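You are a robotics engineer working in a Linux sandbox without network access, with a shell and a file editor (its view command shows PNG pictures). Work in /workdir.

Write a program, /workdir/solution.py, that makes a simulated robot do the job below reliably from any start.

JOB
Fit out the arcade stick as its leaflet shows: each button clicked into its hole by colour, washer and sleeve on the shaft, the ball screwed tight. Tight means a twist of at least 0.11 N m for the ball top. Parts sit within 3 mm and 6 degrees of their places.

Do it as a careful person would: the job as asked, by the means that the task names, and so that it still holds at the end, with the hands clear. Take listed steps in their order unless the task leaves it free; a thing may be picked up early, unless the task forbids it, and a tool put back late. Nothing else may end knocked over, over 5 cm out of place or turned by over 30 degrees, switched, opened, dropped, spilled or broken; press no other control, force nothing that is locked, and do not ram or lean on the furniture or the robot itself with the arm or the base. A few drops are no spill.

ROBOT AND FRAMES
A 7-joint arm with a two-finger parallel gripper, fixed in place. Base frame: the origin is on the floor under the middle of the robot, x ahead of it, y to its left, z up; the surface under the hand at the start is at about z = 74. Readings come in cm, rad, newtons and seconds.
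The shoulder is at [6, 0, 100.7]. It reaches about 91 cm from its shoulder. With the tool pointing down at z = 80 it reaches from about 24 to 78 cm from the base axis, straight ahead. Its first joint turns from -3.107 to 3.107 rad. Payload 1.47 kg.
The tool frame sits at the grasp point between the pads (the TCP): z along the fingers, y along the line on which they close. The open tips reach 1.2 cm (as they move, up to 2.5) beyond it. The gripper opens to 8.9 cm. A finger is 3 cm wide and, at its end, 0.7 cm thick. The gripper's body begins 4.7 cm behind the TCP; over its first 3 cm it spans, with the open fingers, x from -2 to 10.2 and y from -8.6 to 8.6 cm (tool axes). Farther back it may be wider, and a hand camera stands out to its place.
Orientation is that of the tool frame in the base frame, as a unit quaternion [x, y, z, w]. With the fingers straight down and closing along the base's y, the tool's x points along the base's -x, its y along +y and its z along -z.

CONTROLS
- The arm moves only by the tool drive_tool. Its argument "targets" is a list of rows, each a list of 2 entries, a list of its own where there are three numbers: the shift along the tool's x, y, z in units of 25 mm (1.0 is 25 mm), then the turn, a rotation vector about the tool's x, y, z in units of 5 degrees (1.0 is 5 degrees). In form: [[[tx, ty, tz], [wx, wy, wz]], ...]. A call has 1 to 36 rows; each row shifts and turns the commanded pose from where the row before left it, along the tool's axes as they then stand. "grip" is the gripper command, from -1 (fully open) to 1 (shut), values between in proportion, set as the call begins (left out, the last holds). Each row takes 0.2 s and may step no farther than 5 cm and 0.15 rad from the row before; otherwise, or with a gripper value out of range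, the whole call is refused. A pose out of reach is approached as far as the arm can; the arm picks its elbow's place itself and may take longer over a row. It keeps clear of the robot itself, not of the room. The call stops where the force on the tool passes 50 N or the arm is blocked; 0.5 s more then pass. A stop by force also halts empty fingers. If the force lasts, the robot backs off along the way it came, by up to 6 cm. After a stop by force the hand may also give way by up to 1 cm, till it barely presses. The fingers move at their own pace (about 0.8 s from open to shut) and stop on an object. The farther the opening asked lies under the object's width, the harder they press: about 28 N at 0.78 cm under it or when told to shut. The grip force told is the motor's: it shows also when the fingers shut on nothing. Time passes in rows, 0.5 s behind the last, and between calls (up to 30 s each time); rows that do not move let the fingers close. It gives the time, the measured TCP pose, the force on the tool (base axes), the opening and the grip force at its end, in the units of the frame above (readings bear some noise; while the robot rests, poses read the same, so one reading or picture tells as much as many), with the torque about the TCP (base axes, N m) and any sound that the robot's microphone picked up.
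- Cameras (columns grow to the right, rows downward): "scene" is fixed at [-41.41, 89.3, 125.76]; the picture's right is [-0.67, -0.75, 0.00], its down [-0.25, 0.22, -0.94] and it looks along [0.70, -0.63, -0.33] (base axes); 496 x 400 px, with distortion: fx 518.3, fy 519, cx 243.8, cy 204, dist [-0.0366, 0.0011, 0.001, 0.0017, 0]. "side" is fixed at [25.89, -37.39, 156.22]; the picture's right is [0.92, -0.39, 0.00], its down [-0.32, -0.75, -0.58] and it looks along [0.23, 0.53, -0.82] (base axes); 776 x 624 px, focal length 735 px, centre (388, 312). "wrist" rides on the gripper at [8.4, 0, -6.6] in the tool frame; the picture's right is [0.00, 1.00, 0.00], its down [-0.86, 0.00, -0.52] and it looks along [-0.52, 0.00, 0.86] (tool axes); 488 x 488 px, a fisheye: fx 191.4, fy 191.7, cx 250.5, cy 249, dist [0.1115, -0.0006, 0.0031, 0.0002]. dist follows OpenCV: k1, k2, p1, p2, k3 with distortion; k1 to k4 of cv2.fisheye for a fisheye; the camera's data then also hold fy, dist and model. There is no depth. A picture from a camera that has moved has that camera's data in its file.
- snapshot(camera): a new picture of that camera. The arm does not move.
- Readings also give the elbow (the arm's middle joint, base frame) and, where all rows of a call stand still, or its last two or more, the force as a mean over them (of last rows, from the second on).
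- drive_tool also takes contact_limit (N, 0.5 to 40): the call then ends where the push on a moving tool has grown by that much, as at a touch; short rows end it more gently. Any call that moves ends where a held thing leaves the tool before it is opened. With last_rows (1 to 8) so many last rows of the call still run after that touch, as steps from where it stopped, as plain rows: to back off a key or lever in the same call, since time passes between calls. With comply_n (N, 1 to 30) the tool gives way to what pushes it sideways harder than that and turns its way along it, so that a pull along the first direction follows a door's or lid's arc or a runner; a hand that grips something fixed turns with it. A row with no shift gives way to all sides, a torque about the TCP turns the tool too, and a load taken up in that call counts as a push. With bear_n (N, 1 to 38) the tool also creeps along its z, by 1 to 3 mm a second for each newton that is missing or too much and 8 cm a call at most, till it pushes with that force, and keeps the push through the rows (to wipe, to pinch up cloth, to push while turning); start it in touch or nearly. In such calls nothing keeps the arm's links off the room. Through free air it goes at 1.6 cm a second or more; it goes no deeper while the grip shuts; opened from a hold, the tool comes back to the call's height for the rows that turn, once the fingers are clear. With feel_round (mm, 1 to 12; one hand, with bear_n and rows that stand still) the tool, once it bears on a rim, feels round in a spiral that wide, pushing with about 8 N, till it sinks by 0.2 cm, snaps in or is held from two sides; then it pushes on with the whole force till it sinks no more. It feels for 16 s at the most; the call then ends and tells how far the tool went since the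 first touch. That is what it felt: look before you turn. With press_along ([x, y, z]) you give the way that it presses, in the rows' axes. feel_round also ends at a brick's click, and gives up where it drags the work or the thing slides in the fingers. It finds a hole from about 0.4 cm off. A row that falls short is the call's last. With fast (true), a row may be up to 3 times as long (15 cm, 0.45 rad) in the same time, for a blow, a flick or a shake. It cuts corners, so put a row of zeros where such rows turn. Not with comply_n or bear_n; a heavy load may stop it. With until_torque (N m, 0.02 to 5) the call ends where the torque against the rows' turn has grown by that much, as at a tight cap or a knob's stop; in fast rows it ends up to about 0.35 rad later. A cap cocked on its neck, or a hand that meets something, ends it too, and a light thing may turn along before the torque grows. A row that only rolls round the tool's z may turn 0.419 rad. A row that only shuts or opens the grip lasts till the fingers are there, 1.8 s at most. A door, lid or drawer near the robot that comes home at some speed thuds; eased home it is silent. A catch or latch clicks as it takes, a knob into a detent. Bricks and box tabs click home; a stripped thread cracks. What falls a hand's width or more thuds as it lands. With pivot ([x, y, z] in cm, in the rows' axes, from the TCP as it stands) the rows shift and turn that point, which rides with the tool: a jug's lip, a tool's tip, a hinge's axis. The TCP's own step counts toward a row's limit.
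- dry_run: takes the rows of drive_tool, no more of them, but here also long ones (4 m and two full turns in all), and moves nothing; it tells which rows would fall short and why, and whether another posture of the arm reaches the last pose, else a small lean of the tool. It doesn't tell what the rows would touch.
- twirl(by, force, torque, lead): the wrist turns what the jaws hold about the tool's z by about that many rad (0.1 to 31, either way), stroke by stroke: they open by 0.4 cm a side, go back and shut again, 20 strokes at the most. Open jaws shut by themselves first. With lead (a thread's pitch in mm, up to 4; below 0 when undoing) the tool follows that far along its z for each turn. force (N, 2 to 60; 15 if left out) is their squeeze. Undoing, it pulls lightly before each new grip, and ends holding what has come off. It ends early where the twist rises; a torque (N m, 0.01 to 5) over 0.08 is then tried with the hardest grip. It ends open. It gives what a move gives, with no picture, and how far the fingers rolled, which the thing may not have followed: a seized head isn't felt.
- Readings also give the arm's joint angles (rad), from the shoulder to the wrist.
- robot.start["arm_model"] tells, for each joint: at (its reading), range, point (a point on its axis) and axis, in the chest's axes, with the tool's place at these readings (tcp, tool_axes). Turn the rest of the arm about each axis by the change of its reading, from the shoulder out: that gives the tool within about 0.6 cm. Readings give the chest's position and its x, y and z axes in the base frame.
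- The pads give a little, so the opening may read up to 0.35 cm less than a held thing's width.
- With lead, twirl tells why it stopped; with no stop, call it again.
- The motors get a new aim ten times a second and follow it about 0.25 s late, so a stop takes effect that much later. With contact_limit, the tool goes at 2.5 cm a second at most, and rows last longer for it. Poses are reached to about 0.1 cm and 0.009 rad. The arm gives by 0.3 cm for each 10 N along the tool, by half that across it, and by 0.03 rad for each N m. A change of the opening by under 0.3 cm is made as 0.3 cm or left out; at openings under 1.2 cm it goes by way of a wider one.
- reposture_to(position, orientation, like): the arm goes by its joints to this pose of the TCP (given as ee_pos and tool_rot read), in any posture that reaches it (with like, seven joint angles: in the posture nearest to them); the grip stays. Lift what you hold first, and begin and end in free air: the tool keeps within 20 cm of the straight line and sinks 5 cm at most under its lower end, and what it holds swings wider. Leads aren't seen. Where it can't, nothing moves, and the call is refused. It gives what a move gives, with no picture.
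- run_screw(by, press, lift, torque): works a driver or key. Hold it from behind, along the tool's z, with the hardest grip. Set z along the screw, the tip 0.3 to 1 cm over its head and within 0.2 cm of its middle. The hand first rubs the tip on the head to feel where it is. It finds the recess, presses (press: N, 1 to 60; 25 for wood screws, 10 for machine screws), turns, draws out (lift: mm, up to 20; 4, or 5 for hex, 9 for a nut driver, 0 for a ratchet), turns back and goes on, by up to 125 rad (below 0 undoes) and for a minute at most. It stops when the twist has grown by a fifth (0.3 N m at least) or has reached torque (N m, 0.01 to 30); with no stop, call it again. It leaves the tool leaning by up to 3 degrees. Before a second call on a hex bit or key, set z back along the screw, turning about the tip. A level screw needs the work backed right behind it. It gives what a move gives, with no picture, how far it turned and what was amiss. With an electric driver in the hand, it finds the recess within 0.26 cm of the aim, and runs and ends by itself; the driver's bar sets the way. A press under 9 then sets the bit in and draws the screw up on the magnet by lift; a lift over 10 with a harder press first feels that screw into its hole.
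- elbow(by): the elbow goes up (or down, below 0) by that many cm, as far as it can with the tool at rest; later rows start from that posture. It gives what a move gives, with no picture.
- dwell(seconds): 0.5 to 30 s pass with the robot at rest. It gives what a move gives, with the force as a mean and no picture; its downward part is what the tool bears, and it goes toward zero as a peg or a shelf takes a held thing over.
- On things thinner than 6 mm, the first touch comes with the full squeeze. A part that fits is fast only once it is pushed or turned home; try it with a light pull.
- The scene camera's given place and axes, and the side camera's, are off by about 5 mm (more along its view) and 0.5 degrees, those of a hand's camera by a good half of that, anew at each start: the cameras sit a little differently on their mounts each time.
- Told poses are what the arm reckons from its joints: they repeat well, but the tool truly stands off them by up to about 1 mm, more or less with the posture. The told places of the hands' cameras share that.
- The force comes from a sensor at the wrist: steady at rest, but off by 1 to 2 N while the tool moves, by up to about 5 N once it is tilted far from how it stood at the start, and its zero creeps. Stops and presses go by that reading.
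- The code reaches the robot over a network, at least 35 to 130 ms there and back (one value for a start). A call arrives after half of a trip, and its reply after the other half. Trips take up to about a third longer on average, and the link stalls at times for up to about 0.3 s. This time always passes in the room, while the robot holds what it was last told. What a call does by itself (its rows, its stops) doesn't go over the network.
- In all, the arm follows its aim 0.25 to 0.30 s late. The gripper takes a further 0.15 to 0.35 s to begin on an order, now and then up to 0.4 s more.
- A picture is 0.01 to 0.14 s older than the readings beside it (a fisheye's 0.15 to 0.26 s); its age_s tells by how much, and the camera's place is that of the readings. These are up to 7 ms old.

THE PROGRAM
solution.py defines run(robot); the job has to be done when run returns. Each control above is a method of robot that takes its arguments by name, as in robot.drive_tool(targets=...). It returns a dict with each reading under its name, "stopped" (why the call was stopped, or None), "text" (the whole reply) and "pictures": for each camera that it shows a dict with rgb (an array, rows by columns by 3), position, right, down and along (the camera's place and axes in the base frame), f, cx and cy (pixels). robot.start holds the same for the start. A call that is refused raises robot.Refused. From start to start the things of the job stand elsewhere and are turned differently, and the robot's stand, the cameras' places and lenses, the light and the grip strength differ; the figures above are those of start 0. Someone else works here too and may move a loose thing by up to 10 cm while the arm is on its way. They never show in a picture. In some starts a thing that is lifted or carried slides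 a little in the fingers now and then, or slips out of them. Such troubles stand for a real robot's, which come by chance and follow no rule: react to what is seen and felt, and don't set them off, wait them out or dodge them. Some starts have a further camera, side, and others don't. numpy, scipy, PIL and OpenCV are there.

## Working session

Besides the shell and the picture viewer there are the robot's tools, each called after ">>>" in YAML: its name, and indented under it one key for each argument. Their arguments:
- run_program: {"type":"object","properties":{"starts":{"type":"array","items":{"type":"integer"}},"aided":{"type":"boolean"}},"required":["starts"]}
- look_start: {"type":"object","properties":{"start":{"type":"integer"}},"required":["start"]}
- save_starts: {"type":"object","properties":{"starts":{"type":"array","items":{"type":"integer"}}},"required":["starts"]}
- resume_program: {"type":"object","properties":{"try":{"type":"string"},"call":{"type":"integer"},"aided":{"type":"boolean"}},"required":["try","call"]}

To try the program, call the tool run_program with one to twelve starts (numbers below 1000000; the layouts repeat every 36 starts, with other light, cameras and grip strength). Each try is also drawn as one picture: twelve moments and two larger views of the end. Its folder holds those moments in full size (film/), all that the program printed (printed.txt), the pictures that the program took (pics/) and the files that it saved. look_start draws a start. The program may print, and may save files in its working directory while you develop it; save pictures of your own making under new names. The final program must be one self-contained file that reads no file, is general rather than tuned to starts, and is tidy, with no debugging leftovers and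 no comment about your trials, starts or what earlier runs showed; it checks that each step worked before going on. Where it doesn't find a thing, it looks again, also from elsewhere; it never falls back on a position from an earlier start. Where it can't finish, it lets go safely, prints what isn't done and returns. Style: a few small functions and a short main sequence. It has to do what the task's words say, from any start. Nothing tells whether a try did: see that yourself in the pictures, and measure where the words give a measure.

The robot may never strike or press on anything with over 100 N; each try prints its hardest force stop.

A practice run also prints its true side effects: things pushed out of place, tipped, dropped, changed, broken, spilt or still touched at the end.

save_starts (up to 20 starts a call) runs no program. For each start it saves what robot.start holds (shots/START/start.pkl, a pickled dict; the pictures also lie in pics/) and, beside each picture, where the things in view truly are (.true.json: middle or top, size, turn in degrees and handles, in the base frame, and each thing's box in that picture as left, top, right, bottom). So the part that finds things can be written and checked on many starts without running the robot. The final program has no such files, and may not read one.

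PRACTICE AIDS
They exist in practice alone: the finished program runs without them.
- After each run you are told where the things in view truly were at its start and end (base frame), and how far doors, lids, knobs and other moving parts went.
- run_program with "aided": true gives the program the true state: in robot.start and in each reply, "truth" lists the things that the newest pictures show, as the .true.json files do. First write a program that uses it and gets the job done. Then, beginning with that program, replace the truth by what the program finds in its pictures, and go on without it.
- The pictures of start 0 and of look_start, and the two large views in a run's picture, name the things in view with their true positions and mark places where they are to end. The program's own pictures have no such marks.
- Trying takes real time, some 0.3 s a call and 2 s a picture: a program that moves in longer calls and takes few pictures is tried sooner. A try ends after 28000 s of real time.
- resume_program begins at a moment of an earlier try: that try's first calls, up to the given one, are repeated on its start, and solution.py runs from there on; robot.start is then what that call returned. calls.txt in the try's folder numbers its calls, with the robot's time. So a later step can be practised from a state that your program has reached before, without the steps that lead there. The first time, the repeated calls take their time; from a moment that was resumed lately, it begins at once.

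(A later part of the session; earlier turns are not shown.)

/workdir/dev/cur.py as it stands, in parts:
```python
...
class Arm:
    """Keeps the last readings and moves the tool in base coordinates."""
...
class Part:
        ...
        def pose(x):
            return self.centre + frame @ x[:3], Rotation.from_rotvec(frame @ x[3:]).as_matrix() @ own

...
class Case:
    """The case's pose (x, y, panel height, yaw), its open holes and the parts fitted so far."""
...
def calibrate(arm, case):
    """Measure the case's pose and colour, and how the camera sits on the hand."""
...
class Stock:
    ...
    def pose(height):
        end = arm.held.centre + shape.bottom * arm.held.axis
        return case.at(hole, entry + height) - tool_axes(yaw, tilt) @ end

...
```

```bash
cd /workdir; sed -n '421,$p' dev/p3.py; cat build.sh; cat dev/dbg.py
```

```text
def check_hold(arm, view):
    """Follow a slide of the part down the fingers, and mask the part in the view."""
    if not arm.holds(arm.held.kind.shape):
        raise Mishap(f"the {arm.held.kind.name} was lost")
    sight = seen_in_hand(arm, view, arm.sight)
    if sight.centre[2] - arm.sight.centre[2] > 0.18:
        arm.held = replace(arm.held, centre=arm.held.centre + sight.centre - arm.sight.centre)
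        arm.sight = sight
    view.hide(sight.outline(CAMERA)[0] * 1.08 - sight.centre * 0.08)


def let_go(arm):
    arm.held = None
    arm.grip(arm.opening + 0.75)
    arm.move(arm.p + 3 * UP, step=1)


def placing_pose(arm, case, targets, tilt, wrist=None):
    """The handiest pose at this tilt that brings the held part's centre to one of the targets."""
    poses = [Pose(target - tool_axes(yaw, tilt) @ arm.held.centre, yaw, tilt)
             for target in targets for yaw in bearing(target) + np.arange(-2.4, 2.41, 0.15)]
    return min(poses, key=lambda pose: awkwardness(arm, case, pose, arm.held.kind.shape.width + 0.7)
               + (0 if wrist is None else abs(pose.wrist - wrist)))


def set_down(arm, case):
    """Put the held part on a bare spot of the panel: upright if the hand can tilt so far, else lying."""
    held, shape = arm.held, arm.held.kind.shape
    tilt, stands = resting_tilt(held)
    spots = [case.at(spot, -shape.bottom if stands else shape.width / 2) for spot in FREE_SPOTS]
    pose = placing_pose(arm, case, spots, np.clip(tilt, *TILT_RANGE), None if stands else 1.6)
    travel(arm, case, pose.p + UP, pose.yaw, pose.tilt)
    arm.move(pose.p - 0.5 * UP, step=0.15, contact_limit=3)
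    let_go(arm)
    return replace(held.moved(pose.p, pose.axes), score=2.0, floor=case.pose[2])


def fetch(arm, case, stock, kind):
    """Get a part of this kind into the hand, held so that it can be fitted."""
    for _ in range(6):
        part = stock.take(arm, case, kind)
        hemmed_in = not case.bears(part) and case.room(part.middle[None]) < (2 if part.lean < 0.1 else 3.9)
        try:
            if hemmed_in:
                lift_out(arm, case, part)
            else:
                part, grasp = inspect(arm, case, stock, part)
                pick(arm, case, stock, part, grasp)
        except Mishap:
            stock.doubts.append(part)
            raise
        stock.doubts, stock.misses = [], []
        if fits_in(arm.held) and not hemmed_in:
            return
        stock.parts.append(set_down(arm, case))
    raise Failed(f"the {kind.name} could not be turned upright")


# ---------------------------------------------------------------- fitting a part

def insert(arm, case, hole, entry, depth, enough, wrist=None):
    """Lower the held part `depth` into or onto its place; its lower end meets that at `entry`."""
    def pose(height):
        end = arm.held.centre + shape.bottom * arm.held.axis
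        return case.at(hole, entry + height) - tool_axes(yaw, tilt) @ end

    shape, tilt = arm.held.kind.shape, righting_tilt(arm.held)
    for _ in range(4):
        yaw = placing_pose(arm, case, [case.at(hole, entry - depth - shape.bottom)], tilt, wrist).yaw
        view = look_down(arm, case, (case.at(hole) + case.at(MIDDLE)) / 2, yaw, tilt)
        check_hold(arm, view)
        if not case.track(view):
            find_case(arm, case)
            continue
        travel(arm, case, pose(1.5), yaw, tilt)
        for height, step in ((0.7, 0.3), (0.25, 0.2), (-depth, 0.15)):
            if not arm.move(pose(height), yaw, tilt, step=step, contact_limit=6):
                break
        if arm.holds(shape) and arm.p[2] > pose(-enough)[2]:
            arm.rest(3, bear_n=4, feel_round=2.5, press_along=(-UP @ arm.axes).tolist())
        if arm.p[2] <= pose(-enough)[2] and arm.holds(shape):
            return
    raise Mishap(f"the {arm.held.kind.name} would not go in")


def confirm(arm, case, kind, height):
    """Check by eye that a part sits on the shaft at this height."""
    for turn in (1.3, -1.3, 0.0):
        yaw = bearing(case.at(SHAFT)) + turn * (np.sign(wrap(arm.yaw - bearing(arm.p))) or 1)
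        view = look_down(arm, case, case.at(SHAFT) + 6 * heading(yaw), yaw)
        tracked = case.track(view)
        expected = Part(kind, case.at(SHAFT, height), UP)
        seen = expected.fitted([view], [0.3, 0.3, 0.1] + [0.001] * 3, reaches=(5, 3, 1.5))
        if seen.score > 0.7:
            return seen
        if not tracked:
            find_case(arm, case)
    raise Mishap(f"the {kind.name} is not on the shaft")


def press(arm, case, hole, force, yaw, tilt):
    """Push a button home with the shut fingers. Returns the height at which its top stops."""
    def tips_at(height):
        return case.at(hole, height) - tip_reach(0) * tool_axes(yaw, tilt)[:, 2], yaw, tilt

    if np.linalg.norm(arm.p - tips_at(1.7)[0]) > 3:
        travel(arm, case, *tips_at(4))
    arm.move(*tips_at(1.7), step=0.5, contact_limit=10)
    arm.move(*tips_at(-0.5), step=0.2, contact_limit=force)
    top = arm.p[2] - tips_at(0)[0][2]
    arm.move(arm.p + 3 * UP)
    return top


def fit_button(arm, case, hole):
    """Set the button into its hole and press until it is heard or felt to be home."""
    kind = arm.held.kind
    arm.heard = ""
    insert(arm, case, hole, 0, 0.8, 0.5)
    let_go(arm)
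    arm.grip(0)
    yaw, tilt = arm.yaw, 0.0 if reachable(case.at(hole, 7), arm.yaw) else arm.tilt
    for force in (20, 28, 28):
        top = press(arm, case, hole, force, yaw, tilt)
        if -0.4 < top - BUTTON_HEIGHT < (0.25 if "snap" in arm.heard else 0.05):
            return case.add(kind, hole, 0.08)
        if not case.track(look_down(arm, case, case.at(MIDDLE), yaw)):
            find_case(arm, case)
    raise Mishap(f"the {kind.name} did not click")


def fit_washer(arm, case, hole):
    insert(arm, case, hole, SHAFT_HEIGHT, 2.8, 1.5)
    let_go(arm)
    confirm(arm, case, DUST_WASHER, 0.1)
    case.add(DUST_WASHER, hole, 0.1)


def fit_sleeve(arm, case, hole):
    insert(arm, case, hole, SHAFT_HEIGHT, 3.1 if abs(righting_tilt(arm.held)) < 0.5 else 1.9, 1.5)
    let_go(arm)
    confirm(arm, case, SHAFT_SLEEVE, 1.35)


def fit_ball(arm, case, hole):
    """Set the ball on the thread and turn it until the twist is reached."""
    insert(arm, case, hole, SHAFT_HEIGHT, 0.6, 0.15, wrist=2.4)
    arm.held, case.lever = None, SHAFT_HEIGHT + 2.9
    for _ in range(5):
        if not arm.read(arm.robot.twirl(by=25, force=15, torque=BALL_TWIST, lead=1.0)):
            break
    tight = "torque asked" in (arm.stopped or "")
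    arm.move(arm.p + 5 * UP)
    confirm(arm, case, BALL_TOP, 4.2)
    if not tight:
        raise Failed("the ball did not tighten")


def install(arm, case, stock, kind, hole, fit):
    """Fetch and fit one part. After a mishap, the bench is looked over afresh."""
    case.next_hole = hole
    try:
        if arm.held:
            set_down(arm, case)
        if abs(arm.joints[2]) > 1:
            unwind(arm, case)
        fetch(arm, case, stock, kind)
        stock.spilt = True
        fit(arm, case, hole)
    except Mishap:
        stock.parts = []
        stock.spilt |= arm.held is not None
        if not arm.holds(kind.shape):
            arm.held = None
        raise
    stock.spilt = False


def persist(step, attempts):
    """Repeat a step until it passes without a mishap."""
    for _ in range(attempts - 1):
        try:
            return step()
        except Mishap as mishap:
            print(f"Trying again: {mishap}.")
    return step()


def withdraw(arm, case):
    """Put down whatever is still held, on the panel or else right below, and lift the hand clear."""
    if arm.held:
        with suppress(Failed, arm.robot.Refused):
            set_down(arm, case)
    if arm.held:
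        arm.move(np.r_[arm.p[:2], case.table], step=0.3, contact_limit=3)
        let_go(arm)
    arm.move(arm.p + 5 * UP)


def run(robot):
    arm, case, stock = Arm(robot), Case(), Stock()
    steps = [(kind, hole, fit_button) for kind, hole in LEAFLET_BUTTONS]
    steps += [(DUST_WASHER, SHAFT, fit_washer), (SHAFT_SLEEVE, SHAFT, fit_sleeve), (BALL_TOP, SHAFT, fit_ball)]
    try:
        persist(lambda: calibrate(arm, case), 3)
        while steps:
            persist(lambda: install(arm, case, stock, *steps[0]), 9)
            steps.pop(0)
        print("The arcade stick is fitted out.")
    except (Failed, robot.Refused) as failure:
        print(f"Stopped: {failure}. Not fitted: {', '.join(step[0].name for step in steps)}.")
    withdraw(arm, case)
#!/bin/sh
cd /workdir; cat dev/p1.py dev/p2.py dev/p3.py > dev/cur.py
if [ "$1" = final ]; then cp dev/cur.py solution.py; else cat dev/cur.py $1 dev/dbg.py > solution.py; fi
python3 -c "import ast;ast.parse(open('solution.py').read())" && python3 -c "import solution" ; rm -rf __pycache__


# ---- debug layer (development only)
import pickle, sys, traceback
LOG, NOTES, G = [], [], {}
def _note(*a): NOTES.append(f"{G['arm'].reply.get('time_s', 0):7.1f} #{G.get('n', 0)} " + ' '.join(str(np.round(x, 2).tolist()) if isinstance(x, (np.ndarray, float)) else str(x) for x in a))
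def _stack(n=2): return [f.name for f in traceback.extract_stack()[:-n] if f.name[0] not in '<_'][-4:]
_read = Arm.read
def read(self, reply):
    self.reply = reply; G['arm'] = self; G['n'] = G.get('n', -1) + 1; r = _read(self, reply)
    if reply.get('stopped') or reply.get('heard'): _note('   ', '/'.join(_stack()), self.p, 'open', self.opening, 'F', reply['wrist_force'], reply.get('heard'), str(reply.get('stopped'))[:150], reply.get('fingers rolled', ''))
    short = [k + str(reply[k]) for k in reply if 'out of reach' in k]
    if short: _note('   SHORT', '/'.join(_stack()), self.p, self.joints, short[0][45:])
    return r
Arm.read = read
def look(self):
    self.rest()
    rep = self.robot.snapshot(camera="wrist"); pic = rep["pictures"]["wrist"]; G['n'] += 1
    c = G.get('case')
    LOG.append(dict(tag=_stack(1), pic=pic, p=self.p.copy(), axes=self.axes.copy(), opening=self.opening, mount=self.mount.copy(), truth=rep.get('truth') or [], t=self.reply['time_s'], n=G['n'], joints=self.joints,
        pose=c.pose.copy(), colour=c.colour, fitted=[(p.kind.name, p.centre) for p in c.parts], held=self.held and (self.held.kind.name, self.held.centre.copy(), self.held.axis.copy())))
    return View(pic, self)
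Arm.look = look
_init = Case.__init__
def init(self): _init(self); G['case'] = self
Case.__init__ = init
def _fmt(r):
    if isinstance(r, Part): return f"{r.kind.name}{r.centre.round(2).tolist()}{r.axis.round(2).tolist()}s{r.score:.2f}"
    if isinstance(r, Pose): return f"grasp rel{wrap(r.yaw - bearing(r.p)):.2f} t{r.tilt}"
    if isinstance(r, tuple): return ' '.join(_fmt(x) for x in r)
    return ''
def _wrap(name, extra=None):
    f = globals()[name]
    def _g(*a, **k):
        try: r = f(*a, **k)
        except Failed as e: _note(name, 'RAISED', e, 'open', G['arm'].opening, G['arm'].p); raise
        _note(name, f'v{len(LOG) - 1}', _fmt(r), *(extra(r, a) if extra else ())); return r
    globals()[name] = _g
_wrap('inspect'); _wrap('seen_in_hand'); _wrap('set_down'); _wrap('settled'); _wrap('confirm'); _wrap('fetch'); _wrap('placing_pose')
_wrap('calibrate', lambda r, a: (str(a[1].pose.round(3)), str(a[0].mount.round(4))))
_wrap('unwind', lambda r, a: (a[0].joints,)); _wrap('find_case'); _wrap('lift_out', lambda r, a: (_fmt(a[2]), a[0].opening))
_wrap('survey', lambda r, a: (len(r),))
_wrap('pick', lambda r, a: (_fmt(a[0].held), a[0].opening))
_wrap('insert', lambda r, a: (a[1].local(a[0].p + a[0].axes @ (a[0].held.centre + a[0].held.kind.shape.bottom * a[0].held.axis)) - [*a[2], a[3]], 'F', a[0].reply['wrist_force']))
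_fe = fit_edges
def fit_edges(views, outline, place, start, spread, *a, **k):
    x, sh = _fe(views, outline, place, start, spread, *a, **k)
    if len(x) == 10 or len(x) == 4 and spread[2] < .1: _note('  case', f'v{len(LOG) - 1}', str((x - start)[:4].round(3)), sh)
    return x, sh
_run = run
def run(robot):
    try: _run(robot)
    finally:
        pickle.dump(LOG, open('log.pkl', 'wb')); open('notes.txt', 'w').write('\n'.join(NOTES) + '\n')
```

```bash
cd /workdir; ls runs | tail -40; cat runs/036_start117/printed.txt; cat runs/036_start143/printed.txt; cat runs/036_start131/printed.txt; ls runs/036_start143; cat tmp/lg.py tmp/mont.py tmp/t47.py tmp/st.py tmp/t64.py; ls dev
```

```text
031_start64
031_start65
031_start66
031_start67
031_start68
031_start70
031_start71
032_start55
032_start61
032_start66
033_start72
033_start73
033_start74
033_start75
033_start76
033_start77
033_start78
033_start79
033_start80
033_start81
033_start82
033_start90
034_start23
034_start32
034_start4
034_start9
035_start23
035_start9
036_start108
036_start109
036_start111
036_start112
036_start117
036_start121
036_start126
036_start130
036_start131
036_start136
036_start141
036_start143
Trying again: the shaft sleeve was missed.
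Trying again: something is in the way to the shaft sleeve.
Trying again: the way is blocked.
Trying again: the shaft sleeve is not where it was.
Trying again: the shaft sleeve is not there at a closer look.
Trying again: the shaft sleeve was missed.
Trying again: the way is blocked.
Trying again: the shaft sleeve is not where it was.
Stopped: something is in the way to the shaft sleeve. Not fitted: shaft sleeve, ball top.
Trying again: the white button was lost.
Trying again: something is in the way to the white button.
Trying again: something is in the way to the white button.
Trying again: the white button was missed.
Trying again: the white button is not there at a closer look.
Trying again: something is in the way to the white button.
Trying again: the white button is not there at a closer look.
Trying again: the white button is not there at a closer look.
Stopped: the white button was missed. Not fitted: white button, dust washer, shaft sleeve, ball top.
Trying again: the green button is not there at a closer look.
Trying again: the red button is not there at a closer look.
Trying again: the way is blocked.
The arcade stick is fitted out.
calls.txt
film
film.png
pics
printed.txt
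solution.py
import sys,pickle,numpy as np,cv2
sys.path.insert(0,'dev')
from cur import *
from types import SimpleNamespace as NS
def load(run): return pickle.load(open(f'runs/{run}/log.pkl','rb'))
def view(l): return View(l['pic'],NS(p=l['p'],axes=l['axes'],mount=l['mount'],opening=l['opening']))
def case(l):
    c=Case(); c.pose=l['pose'].copy(); c.colour=l['colour']
    K={k.name:k for k in KINDS}
    for n,ce in l['fitted']: c.add(K[n],(round(ce[0],1),round(ce[1],1)),ce[2])
    return c
def crop(v,pt,parts=(),half=40,k=5):
    c=v.project(np.array(pt,float)).astype(int)
    im=np.pad(v.rgb.astype(np.uint8),((half,half),(half,half),(0,0)))[c[1]:c[1]+2*half,c[0]:c[0]+2*half]
    im=cv2.resize(im,None,fx=k,fy=k,interpolation=cv2.INTER_CUBIC)[:,:,::-1].copy()
    for p,col in zip(parts,[(0,0,255),(255,0,0),(0,160,0)]):
        for q in v.project(p.outline(v.eye)[0]): cv2.circle(im,tuple(((q-c+half+.5)*k).astype(int).tolist()),1,col,-1)
    return im
import sys,glob,os,cv2,numpy as np
run,n0,n1,size=sys.argv[1],int(sys.argv[2]),int(sys.argv[3]),int(sys.argv[4]); cols=1400//size
only=[int(x) for x in sys.argv[5:]]
ims=[]
for f in sorted(glob.glob(f'runs/{run}/pics/*_wrist.png')):
    n=int(os.path.basename(f)[:3])
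    if n0<=n<=n1 and (not only or n in only):
        im=cv2.resize(cv2.imread(f)[20:400,54:434],(size,size),interpolation=cv2.INTER_AREA)
        cv2.putText(im,f'{n}',(2,11),0,.4,(255,255,255),1); ims.append(im)
ims+=[0*ims[0]]*(-len(ims)%cols)
cv2.imwrite('tmp/o.png',np.vstack([np.hstack(ims[i:i+cols]) for i in range(0,len(ims),cols)]))
from lg import *
import glob,re,collections
from multiprocessing import Pool
K={k.name:k for k in KINDS}
def one(d):
    L=load(d[5:]); N=open(d+'/notes.txt').read(); out=[]
    for m in re.finditer(r'inspect v(\d+) ([a-z ]+)(\[.*?\])(\[.*?\])s([\d.]+)',N):
        i=int(m[1])-1; P=Part(K[m[2]],np.array(eval(m[3])),np.array(eval(m[4])))
        if d.endswith('028_start38') and i==16: P=Part(YELLOW,np.array((55.6,-17.4,76.45)),UP)
        if d.endswith('028_start38') and i==22: P=Part(YELLOW,np.array((41.32,11.75,81.85)),UP)
        if P.lean>.1 or m[2] not in sys.argv[2].split(','): continue
        c=case(L[i]); V=[view(L[i]),view(L[i+1])]
        R=[p for p in spot_parts(V[0],c,P.centre[2]>79) if p.apart(P)<1.7]
        good=lambda p:p.kind is P.kind and p.lean<.1
        g=[p for p in R if good(p)]; S=[settled(p,V) for p in R]
        out.append((m[2],d[5:],i,g[0].apart(P) if g else 9,g[0].score if g else 0,max([p.score for p in R if not good(p)],default=0),max([s.score for p,s in zip(R,S) if good(p)],default=0),max([s.score for p,s in zip(R,S) if not good(p)],default=0)))
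    return out
R=sum(Pool(2).map(one,sorted(glob.glob(f'runs/{sys.argv[1]}*'))),[])
for k in K:
    r=[x for x in R if x[0]==k]
    if not r: continue
    a=np.array([x[3:] for x in r])
    print(k,len(r),'err',np.quantile(a[:,0],[.5,1]).round(2),'above',np.quantile(a[:,1],[0,.5]).round(2),'margin',np.quantile(a[:,1]-a[:,2],[0,.5]).round(2),'settled',np.quantile(a[:,3],[0,.5]).round(2),'margin',np.quantile(a[:,3]-a[:,4],[0,.1,.5]).round(2),r[(a[:,3]-a[:,4]).argmin()][1:3])
import sys,re,glob
for d in sorted(glob.glob(f'runs/{sys.argv[1]}*')):
    try: N=open(d+'/notes.txt').read().splitlines()
    except: continue
    ins=[re.search(r's(-?\d\.\d\d) grasp',l) for l in N if ' inspect v' in l]
    blocked=[l for l in N if 'insert/move/drive' in l and 'fit_ball' not in l]
    feel=[l for l in N if 'insert/rest' in l]
    conf=[re.search(r's(\d\.\d\d)$',l).group(1) for l in N if ' confirm v' in l]
    sh=[float(x) for l in N if '  case v' in l for x in re.findall(r'\[([\d\., ]+)\]$',l)[0].split(',')]
    print(d[5:],'insp',' '.join(m.group(1)[2:] for m in ins),'| blk',len(blocked),'feel',len(feel),'conf',conf,'minshare',min(sh,default=0),'raised',sum('RAISED' in l and 'fetch' not in l for l in N))
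import numpy as np,glob,os,cv2
# case x y yaw; washer, sleeve, R Y G B B G R Y, white, ball
D={72:"51.1 18.4 -97 51.8 27.6 51.8 27.6 48.7 11.9 47.7 8.2 49.2 15.6 51.6 7.7 48.2 19.6 52.7 11.4 52.2 19.1 53.1 15.2 58.5 19.3 51.8 27.6",
73:"48.5 8.8 93 49.4 -.5 49.4 -.4 49.7 15.6 46 11.6 50 11.8 46.1 19.2 51.6 8.1 45.7 15.4 47.6 7.9 50.1 19.5 41.4 6.6 49.5 -.4",
74:"48.3 14.7 -90 48 23.9 48 23.9 49.3 15.5 46 4.1 46.7 11.7 50 4.1 45.3 15.5 50.7 7.9 46.7 7.9 50.7 11.7 55.5 16.4 48 23.9",
75:"46.4 23.7 -91 46.2 32.9 46.2 32.9 47.4 24.5 44 13.2 44.7 20.7 48 13.1 43.4 24.6 48.7 16.8 44.7 16.9 48.7 20.6 53.7 25.3 46.2 32.9",
76:"24.9 50.1 -52 18.9 57.2 18.9 57.1 27.7 43.7 28.6 49.2 25.4 46.7 32.8 42.8 22 48.9 30.9 46.2 25.2 51.3 29.6 40.4 29.5 55.9 18.9 57.1",
77:"50.3 13.4 -87 49.4 22.6 49.4 22.5 51.2 14.2 48.6 2.7 48.8 10.3 52.6 2.9 47.2 14 53 6.7 49 6.5 52.8 10.5 57.4 15.5 49.4 22.5",
78:"26.5 51.2 -33 18.6 55.9 18.6 55.9 26.3 52.5 34.1 43.5 28.1 48.2 36.3 46.9 24.1 49.1 33.4 49.5 31.2 46.1 30.3 51.6 28.9 58.2 18.6 55.9",
79:"52 24.5 -92 51.9 33.8 51.9 33.7 50.2 17.8 54.3 21.5 54.2 17.7 53.5 13.9 49 25.4 50.3 21.6 53 25.3 49.5 14 59.3 26.1 51.9 33.7",
80:"45.7 21.9 -89 45.1 31 45.1 31.1 46.6 22.7 43.6 11.2 44.1 18.9 47.6 11.3 42.6 22.6 48.1 15.1 44.1 15.1 48.1 18.9 52.8 23.8 45.1 31.1",
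81:"43.8 10.9 -86 42.9 20 42.9 20 44.8 11.7 42.3 .1 42.4 7.8 46.3 .4 40.8 11.5 46.7 4.2 42.7 4 46.4 8 50.9 13.1 42.9 20",
82:"36.3 44.7 -46 29.7 51.1 29.7 51.2 36.5 46 42 35.5 37.2 41.4 44.9 38.3 33.6 43.2 42.7 41.5 39.8 38.7 40.1 44.2 40.3 51 29.7 51.1",
90:"33.9 58.5 -50 27.8 65.4 27.8 65.3 37 52.2 37.7 57.7 40.1 54.8 42.1 51.5 31.1 57.2 34.6 55.2 34.2 59.8 39 48.9 38.3 64.5 27.7 65.3"}
P={'S':[(-9.2,-.4)],'R':[(-.8,1),(6.8,-1.6)],'Y':[(3,2.4),(10.6,-2.2)],'G':[(6.8,2.4),(3,-1.6)],'B':[(10.6,1.8),(-.8,-3)],'W':[(-1.8,7.2)]}
for s,t in D.items():
    v=np.array(t.split(),float); z=(v[3::2]-v[0]+1j*(v[4::2]-v[1]))*np.exp(-1j*np.radians(v[2]))
    print(s,'worst offset mm',round(10*max(min(abs(q-complex(*h)) for h in P[k]) for q,k in zip(z,'SSRYGBBGRYWS')),1),end='; ')
print()
for s in (72,73,76,77):
    T={int(l.split()[0]):float(l.split()[1]) for l in open(f'runs/033_start{s}/calls.txt')}
    ims=[]
    for f in sorted(glob.glob(f'runs/033_start{s}/pics/*_wrist.png'))[13:]:
        n=int(os.path.basename(f)[:3]); im=cv2.resize(cv2.imread(f)[20:400,54:434],(100,100),interpolation=cv2.INTER_AREA)
        cv2.putText(im,f'{n}',(2,10),0,.35,(255,255,255),1); ims.append(im)
    ims+=[0*ims[0]]*(-len(ims)%14)
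    cv2.imwrite(f'tmp/m{s}.png',np.vstack([np.hstack(ims[i:i+14]) for i in range(0,len(ims),14)]))
cv2.imwrite('tmp/o.png',np.vstack([cv2.imread(f'tmp/m{s}.png') for s in (73,77)]))
cv2.imwrite('tmp/o2.png',np.vstack([cv2.imread(f'tmp/m{s}.png') for s in (72,76)]))
base.py
cur.py
dbg.py
e1.py
e10.py
e11.py
e12.py
e2.py
e3.py
e4.py
e5.py
e6.py
e7.py
e78.py
e8.py
e9.py
p1.py
p2.py
p2_old.py
p2a.py
p3.py
p3_old.py
vis0.py
```

```bash
cd /workdir; sed -n 335,470p runs/036_start143/calls.txt | cut -c1-220
```

```text
335 505.0 s drive_tool
336 505.1 s snapshot
337 506.6 s drive_tool
338 507.5 s drive_tool
339 507.6 s snapshot
340 518.9 s drive_tool
341 522.6 s drive_tool
342 523.5 s drive_tool
343 523.6 s snapshot
344 526.9 s drive_tool
345 527.7 s drive_tool
346 527.9 s snapshot
347 530.2 s drive_tool
348 531.3 s drive_tool
349 532.9 s drive_tool
350 534.2 s drive_tool
351 535.7 s drive_tool
352 536.9 s drive_tool
353 538.6 s drive_tool
354 542.4 s drive_tool
355 543.3 s drive_tool
356 543.5 s snapshot
357 544.9 s drive_tool
358 545.8 s drive_tool
359 545.9 s snapshot
360 547.8 s drive_tool
361 548.6 s drive_tool
362 548.8 s snapshot
363 550.7 s drive_tool
364 551.6 s drive_tool
365 551.7 s snapshot
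366 553.5 s drive_tool
367 554.3 s drive_tool
368 554.7 s snapshot
369 556.1 s drive_tool
370 557.0 s drive_tool
371 557.2 s snapshot
372 568.5 s drive_tool
373 573.1 s drive_tool
374 574.8 s drive_tool
375 574.9 s snapshot
376 577.7 s drive_tool
377 578.6 s drive_tool
378 578.7 s snapshot
379 581.0 s drive_tool
380 582.5 s drive_tool
381 584.1 s drive_tool
382 585.7 s drive_tool
383 586.5 s drive_tool
384 588.2 s drive_tool
385 589.1 s drive_tool
386 593.4 s drive_tool
387 594.2 s drive_tool
388 594.4 s snapshot
389 596.8 s drive_tool
390 598.5 s drive_tool
391 598.6 s snapshot
392 600.3 s drive_tool
393 601.2 s drive_tool
394 601.3 s snapshot
395 603.2 s drive_tool
396 604.1 s drive_tool
397 604.2 s snapshot
398 605.9 s drive_tool
399 606.8 s drive_tool
400 606.9 s snapshot
401 608.4 s drive_tool
402 609.2 s drive_tool
403 609.4 s snapshot
404 621.6 s drive_tool
405 625.6 s drive_tool
406 626.5 s drive_tool
407 626.6 s snapshot
408 629.5 s drive_tool
409 630.3 s drive_tool
410 630.5 s snapshot
411 632.7 s drive_tool
412 634.0 s drive_tool
413 635.0 s drive_tool
414 637.2 s drive_tool
415 639.0 s drive_tool
416 640.5 s drive_tool
417 642.5 s drive_tool
418 645.6 s reposture_to
419 647.3 s drive_tool
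420 650.3 s drive_tool
421 651.2 s drive_tool
422 651.4 s snapshot
423 652.8 s drive_tool
424 653.7 s drive_tool
425 653.9 s snapshot
426 655.3 s drive_tool
427 656.2 s drive_tool
428 656.4 s snapshot
429 658.3 s drive_tool
430 659.2 s drive_tool
431 659.3 s snapshot
432 661.0 s drive_tool
433 661.9 s drive_tool
434 662.0 s snapshot
435 663.7 s drive_tool
436 664.6 s drive_tool
437 664.7 s snapshot
438 676.7 s drive_tool
439 679.1 s drive_tool
440 680.0 s drive_tool
441 680.2 s snapshot
442 682.0 s drive_tool
443 683.3 s drive_tool
444 684.2 s drive_tool
445 684.3 s snapshot
446 686.2 s drive_tool
447 687.1 s drive_tool
448 689.6 s drive_tool
449 690.4 s drive_tool
450 690.6 s snapshot
451 692.3 s drive_tool
452 693.2 s drive_tool
453 693.3 s snapshot
454 695.0 s drive_tool
455 695.9 s drive_tool
456 696.0 s snapshot
457 697.9 s drive_tool
458 698.8 s drive_tool
459 699.2 s snapshot
460 700.7 s drive_tool
461 701.6 s drive_tool
462 701.7 s snapshot
463 703.2 s drive_tool
464 704.0 s drive_tool
465 704.2 s snapshot
466 715.1 s drive_tool
467 719.8 s drive_tool
468 720.6 s drive_tool
469 720.8 s snapshot
470 725.3 s drive_tool
```

```bash
cd /workdir; python3 tmp/mont.py 036_start143 370 460 460 375 378 407 410 441 445; cat dev/e7.py dev/e9.py dev/e11.py
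```

```text
# experiment: drop every part once on the way
_rng = np.random.default_rng()
_dropped = set()
_look_down = look_down
def look_down(arm, case, point, yaw, tilt=0.0):
    key = len(case.parts), arm.held and arm.held.kind.name
    if arm.held and key not in _dropped and arm.held.kind in DROP:
        _dropped.add(key)
        level = safe_level(arm, case, camera_over(point, 0, yaw, 0.0), arm.tilt); w = arm.held.kind.shape.width
        goal = camera_over(point, level, yaw, 0.0); f = _rng.uniform(0.0, 1.0)
        arm.move(np.r_[arm.p[:2], level]); a = arm.p.copy()
        arm.move(a + f * (goal - a))
        arm.move(arm.p + 7 * unit(goal - a), step=2, grip=1 - 2 * (w + 0.5) / 8.9)
        arm.grip(w - 1); _note('DROPPED', key, a + f * (goal - a))
    return _look_down(arm, case, point, yaw, tilt)
DROP = KINDS

# experiment: the believed case pose jumps, as if the case had been moved
_rng = np.random.default_rng(); _done = set()
def _jump(case, key):
    if key not in _done:
        _done.add(key); d = _rng.uniform(3, 9) * heading(np.array(_rng.uniform(0, 6.3))); case.pose = case.pose + [d[0], d[1], 0, _rng.uniform(-0.1, 0.1)]; _note('JUMP', key, d)
_insert, _confirm, _let_go = insert, confirm, let_go
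def insert(arm, case, *a, **k):
    if len(case.parts) in (2, 7, 10): _jump(case, ('insert', arm.held.kind.name, len(case.parts)))
    return _insert(arm, case, *a, **k)
def confirm(arm, case, kind, height):
    if kind is DUST_WASHER: _jump(case, 'confirm')
    return _confirm(arm, case, kind, height)
def let_go(arm):
    _let_go(arm)
    if len(G['case'].parts) == 4: _jump(G['case'], 'press')

def run(robot):
    arm, case = Arm(robot), Case()
    persist(lambda: calibrate(arm, case), 3)
    for shift in (6, -14, 0, -8):
        n = len(LOG)
        parts = sorted(survey(arm, case, shift), key=lambda p: -p.score)
        best = []
        for p in parts:
            if all(p.apart(q) > 2 or q.kind is not p.kind for q in best): best.append(p)
        print(shift, len(LOG) - n, 'views', ' '.join(f"{k.name[:3]}:" + ','.join(f'{p.score*100:.0f}' for p in best if p.kind is k)[:5] for k in KINDS), 'j', np.round(arm.joints, 1)[[2, 3, 5]])
```

View /workdir/tmp/o.png

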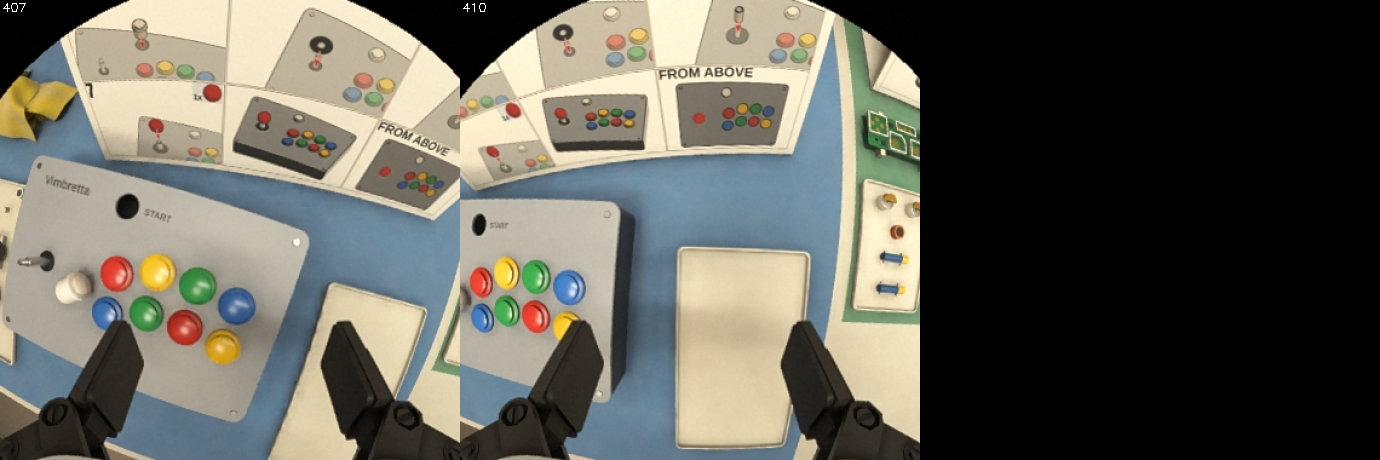

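```bash
cd /workdir; ls runs/036_start143/pics | grep png | tr '\n' ' ' | sed 's/_wrist.png//g'; grep -n snapshot runs/036_start143/calls.txt | awk '{print $1}' | cut -d: -f2 | tr '\n' ' '; cat runs/036_start143/pics/407_wrist.json; head -c 600 runs/036_start143/calls.txt
```

```text
000_scene.png 000_side.png 000 002 007 010 014 018 021 033 036 040 043 047 050 055 060 067 075 096 100 107 114 133 137 144 151 169 173 180 186 204 208 215 221 240 244 251 257 274 279 285 291 308 313 319 325 343 347 353 359 364 367 370 373 376 379 384 387 397 400 403 407 410 413 417 420 431 434 437 440 443 446 451 454 466 469 473 476 479 482 486 490 496 499 502 505 508 511 515 520 535 538 541 544 547 550 555 559 564 567 570 573 576 579 584 587 590 593 596 599 603 607 613 616 619 622 625 628 632 636 2 6 9 12 15 18 27 30 33 36 39 42 46 50 56 62 79 83 89 95 111 115 121 127 143 147 153 159 175 179 185 191 208 212 218 224 240 244 250 256 272 276 282 288 304 308 314 320 324 327 330 333 336 339 343 346 356 359 362 365 368 371 375 378 388 391 394 397 400 403 407 410 422 425 428 431 434 437 441 445 450 453 456 459 462 465 469 473 488 491 494 497 500 503 507 511 516 519 522 525 528 531 535 538 541 544 547 550 554 558 563 566 569 572 575 578 582 586 {"position": [34.66, 54.76, 101.06], "right": [0.8874, -0.4611, -0.0008], "down": [-0.4591, -0.8836, 0.0914], "along": [-0.0428, -0.0807, -0.9958], "f": 191.4, "cx": 250.5, "cy": 249.0, "fy": 191.7, "dist": [0.1115, -0.0006, 0.0031, 0.0002], "model": "fisheye", "age_s": 0.179}1 0.8 s drive_tool
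2 1.0 s snapshot
3 2.0 s drive_tool
4 5.5 s drive_tool
5 6.3 s drive_tool
6 6.5 s snapshot
7 9.3 s drive_tool
8 10.2 s drive_tool
9 10.4 s snapshot
10 13.4 s drive_tool
11 14.2 s drive_tool
12 14.4 s snapshot
13 17.6 s drive_tool
14 18.4 s drive_tool
15 18.6 s snapshot
16 21.4 s drive_tool
17 22.2 s drive_tool
18 22.4 s snapshot
19 24.2 s drive_tool
20 25.3 s drive_tool
21 27.2 s drive_tool
22 30.4 s drive_tool
23 31.5 s drive_tool
24 33.5 s drive_tool
25 38.9 s drive_tool
26 39.8 s drive_tool
27 39.9 s snapshot
28 41.6 s drive_tool
29 42.4 s drive_tool
30 42.6 s snapshot
31
```

```bash
cd /workdir; cat > dev/e13.py <<'E'

def run(robot):
    arm, case = Arm(robot), Case()
    calibrate(arm, case)
    print(case.pose.tolist(), arm.mount.tolist(), case.colour.tolist(), sep=', ')
E
./build.sh dev/e13.py; python3 tmp/mont.py 036_start143 0 999 460 384 387 417 420 451 454
```

```text
(no output)
```

>>> run_program:
  starts: [143,117]

```text
start 143: the program ran to its end; ended at 32 s after 23 calls; force stops 0; side effects: none; picture: runs/037_start143/film.png
truly, at the start (base frame, cm): arcade stick case middle [24.1, 57.0, 78.7], turned -46.0 degrees; dust washer middle [5.1, 71.6, 75.3], turned -45.0 degrees; shaft sleeve middle [14.4, 74.7, 75.6], turned -90.0 degrees; red arcade button middle [44.4, 32.5, 75.8], turned -42.0 degrees; yellow arcade button middle [30.8, 27.5, 75.8], turned -42.0 degrees; green arcade button middle [40.1, 27.7, 75.8], turned -42.0 degrees; blue arcade button middle [43.5, 41.8, 75.8], turned -42.0 degrees; blue arcade button middle [35.9, 23.0, 75.8], turned -42.0 degrees; green arcade button middle [39.3, 37.0, 75.8], turned -42.0 degrees; red arcade button middle [35.0, 32.3, 75.8], turned -42.0 degrees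; yellow arcade button middle [48.6, 37.3, 75.8], turned -42.0 degrees; small white button middle [-4.0, 62.5, 75.8], turned -45.0 degrees; ball top middle [0.4, 66.9, 76.0], turned -45.0 degrees; lever tray middle [2.8, 69.3, 74.6], turned -45.0 degrees
truly, at the end (base frame, cm): arcade stick case middle [24.1, 57.0, 78.7], turned -46.0 degrees; dust washer middle [5.1, 71.6, 75.3], turned -45.0 degrees; shaft sleeve middle [14.4, 74.7, 75.6], turned -90.0 degrees; red arcade button middle [44.4, 32.5, 75.8], turned -42.0 degrees; yellow arcade button middle [30.8, 27.5, 75.8], turned -42.0 degrees; green arcade button middle [40.1, 27.7, 75.8], turned -42.0 degrees; blue arcade button middle [43.5, 41.8, 75.8], turned -42.0 degrees; blue arcade button middle [35.9, 23.0, 75.8], turned -42.0 degrees; green arcade button middle [39.3, 37.0, 75.8], turned -42.0 degrees; red arcade button middle [35.0, 32.3, 75.8], turned -42.0 degrees; yellow arcade button middle [48.6, 37.3, 75.8], turned -42.0 degrees; small white button middle [-4.0, 62.5, 75.8], turned -45.0 degrees; ball top middle [0.4, 66.9, 76.0], turned -45.0 degrees; lever tray middle [2.8, 69.3, 74.6], turned -45.0 degrees; leaflet middle [48.8, 67.5, 87.3], turned -37.0 degrees; duster middle [17.5, 89.3, 76.1], its own corners [[17.9, 84.4, 74.1], [26.3, 85.4, 74.1], [17.6, 82.1, 74.1], [19.8, 96.6, 74.1]], 18% lying open
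[24.126770600142464, 56.994489991744494, 79.75999072620664, -0.8032499993573131], [0.33458773986061685, 0.1293750029745954, 1.1182396557761478, -0.0027074576738642165, -0.0016670967596620514, 0.0008521473335198433], [5.187251091003418, 5.149850368499756, 5.067659854888916]

start 117: the program ran to its end; ended at 28 s after 23 calls; force stops 0; side effects: none; picture: runs/037_start117/film.png
truly, at the start (base frame, cm): arcade stick case middle [43.8, 10.9, 78.7], turned -86.0 degrees; dust washer middle [44.2, 37.0, 75.3], turned -90.0 degrees; shaft sleeve middle [52.5, 36.8, 75.6], turned -111.0 degrees; red arcade button middle [43.9, -18.6, 75.8], turned -86.0 degrees; yellow arcade button middle [30.6, -12.7, 75.8], turned -86.0 degrees; green arcade button middle [37.5, -19.0, 75.8], turned -86.0 degrees; blue arcade button middle [49.8, -11.4, 75.8], turned -86.0 degrees; blue arcade button middle [31.1, -19.5, 75.8], turned -86.0 degrees; green arcade button middle [43.4, -11.8, 75.8], turned -86.0 degrees; red arcade button middle [37.0, -12.2, 75.8], turned -86.0 degrees; yellow arcade button middle [50.3, -18.1, 75.8], turned -86.0 degrees; small white button middle [31.4, 37.0, 75.8], turned -90.0 degrees; ball top middle [37.6, 37.0, 76.0], turned -90.0 degrees; button tray middle [40.4, -15.4, 74.5], turned -86.0 degrees; leaflet middle [69.4, -3.5, 87.3], turned -91.0 degrees
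truly, at the end (base frame, cm): arcade stick case middle [43.8, 10.9, 78.7], turned -86.0 degrees; dust washer middle [44.2, 37.0, 75.3], turned -90.0 degrees; shaft sleeve middle [52.5, 36.8, 75.6], turned -111.0 degrees; red arcade button middle [43.9, -18.6, 75.8], turned -86.0 degrees; yellow arcade button middle [30.6, -12.7, 75.8], turned -86.0 degrees; green arcade button middle [37.5, -19.0, 75.8], turned -86.0 degrees; blue arcade button middle [49.8, -11.4, 75.8], turned -86.0 degrees; blue arcade button middle [31.1, -19.5, 75.8], turned -86.0 degrees; green arcade button middle [43.4, -11.8, 75.8], turned -86.0 degrees; red arcade button middle [37.0, -12.2, 75.8], turned -86.0 degrees; yellow arcade button middle [50.3, -18.1, 75.8], turned -86.0 degrees; small white button middle [31.4, 37.0, 75.8], turned -90.0 degrees; ball top middle [37.6, 37.0, 76.0], turned -90.0 degrees; lever tray middle [41.0, 37.0, 74.6], turned -90.0 degrees; button tray middle [40.4, -15.4, 74.5], turned -86.0 degrees; leaflet middle [69.4, -3.5, 87.3], turned -91.0 degrees
[43.78824044485928, 10.814203782733541, 79.73999570873858, -1.508263794819771], [0.12146673480104475, 0.2788372867009348, 0.05876378509115091, 0.006750283632633776, 0.000630627258329296, -0.007472955557561267], [5.166219711303711, 5.124331474304199, 5.091982841491699]
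```

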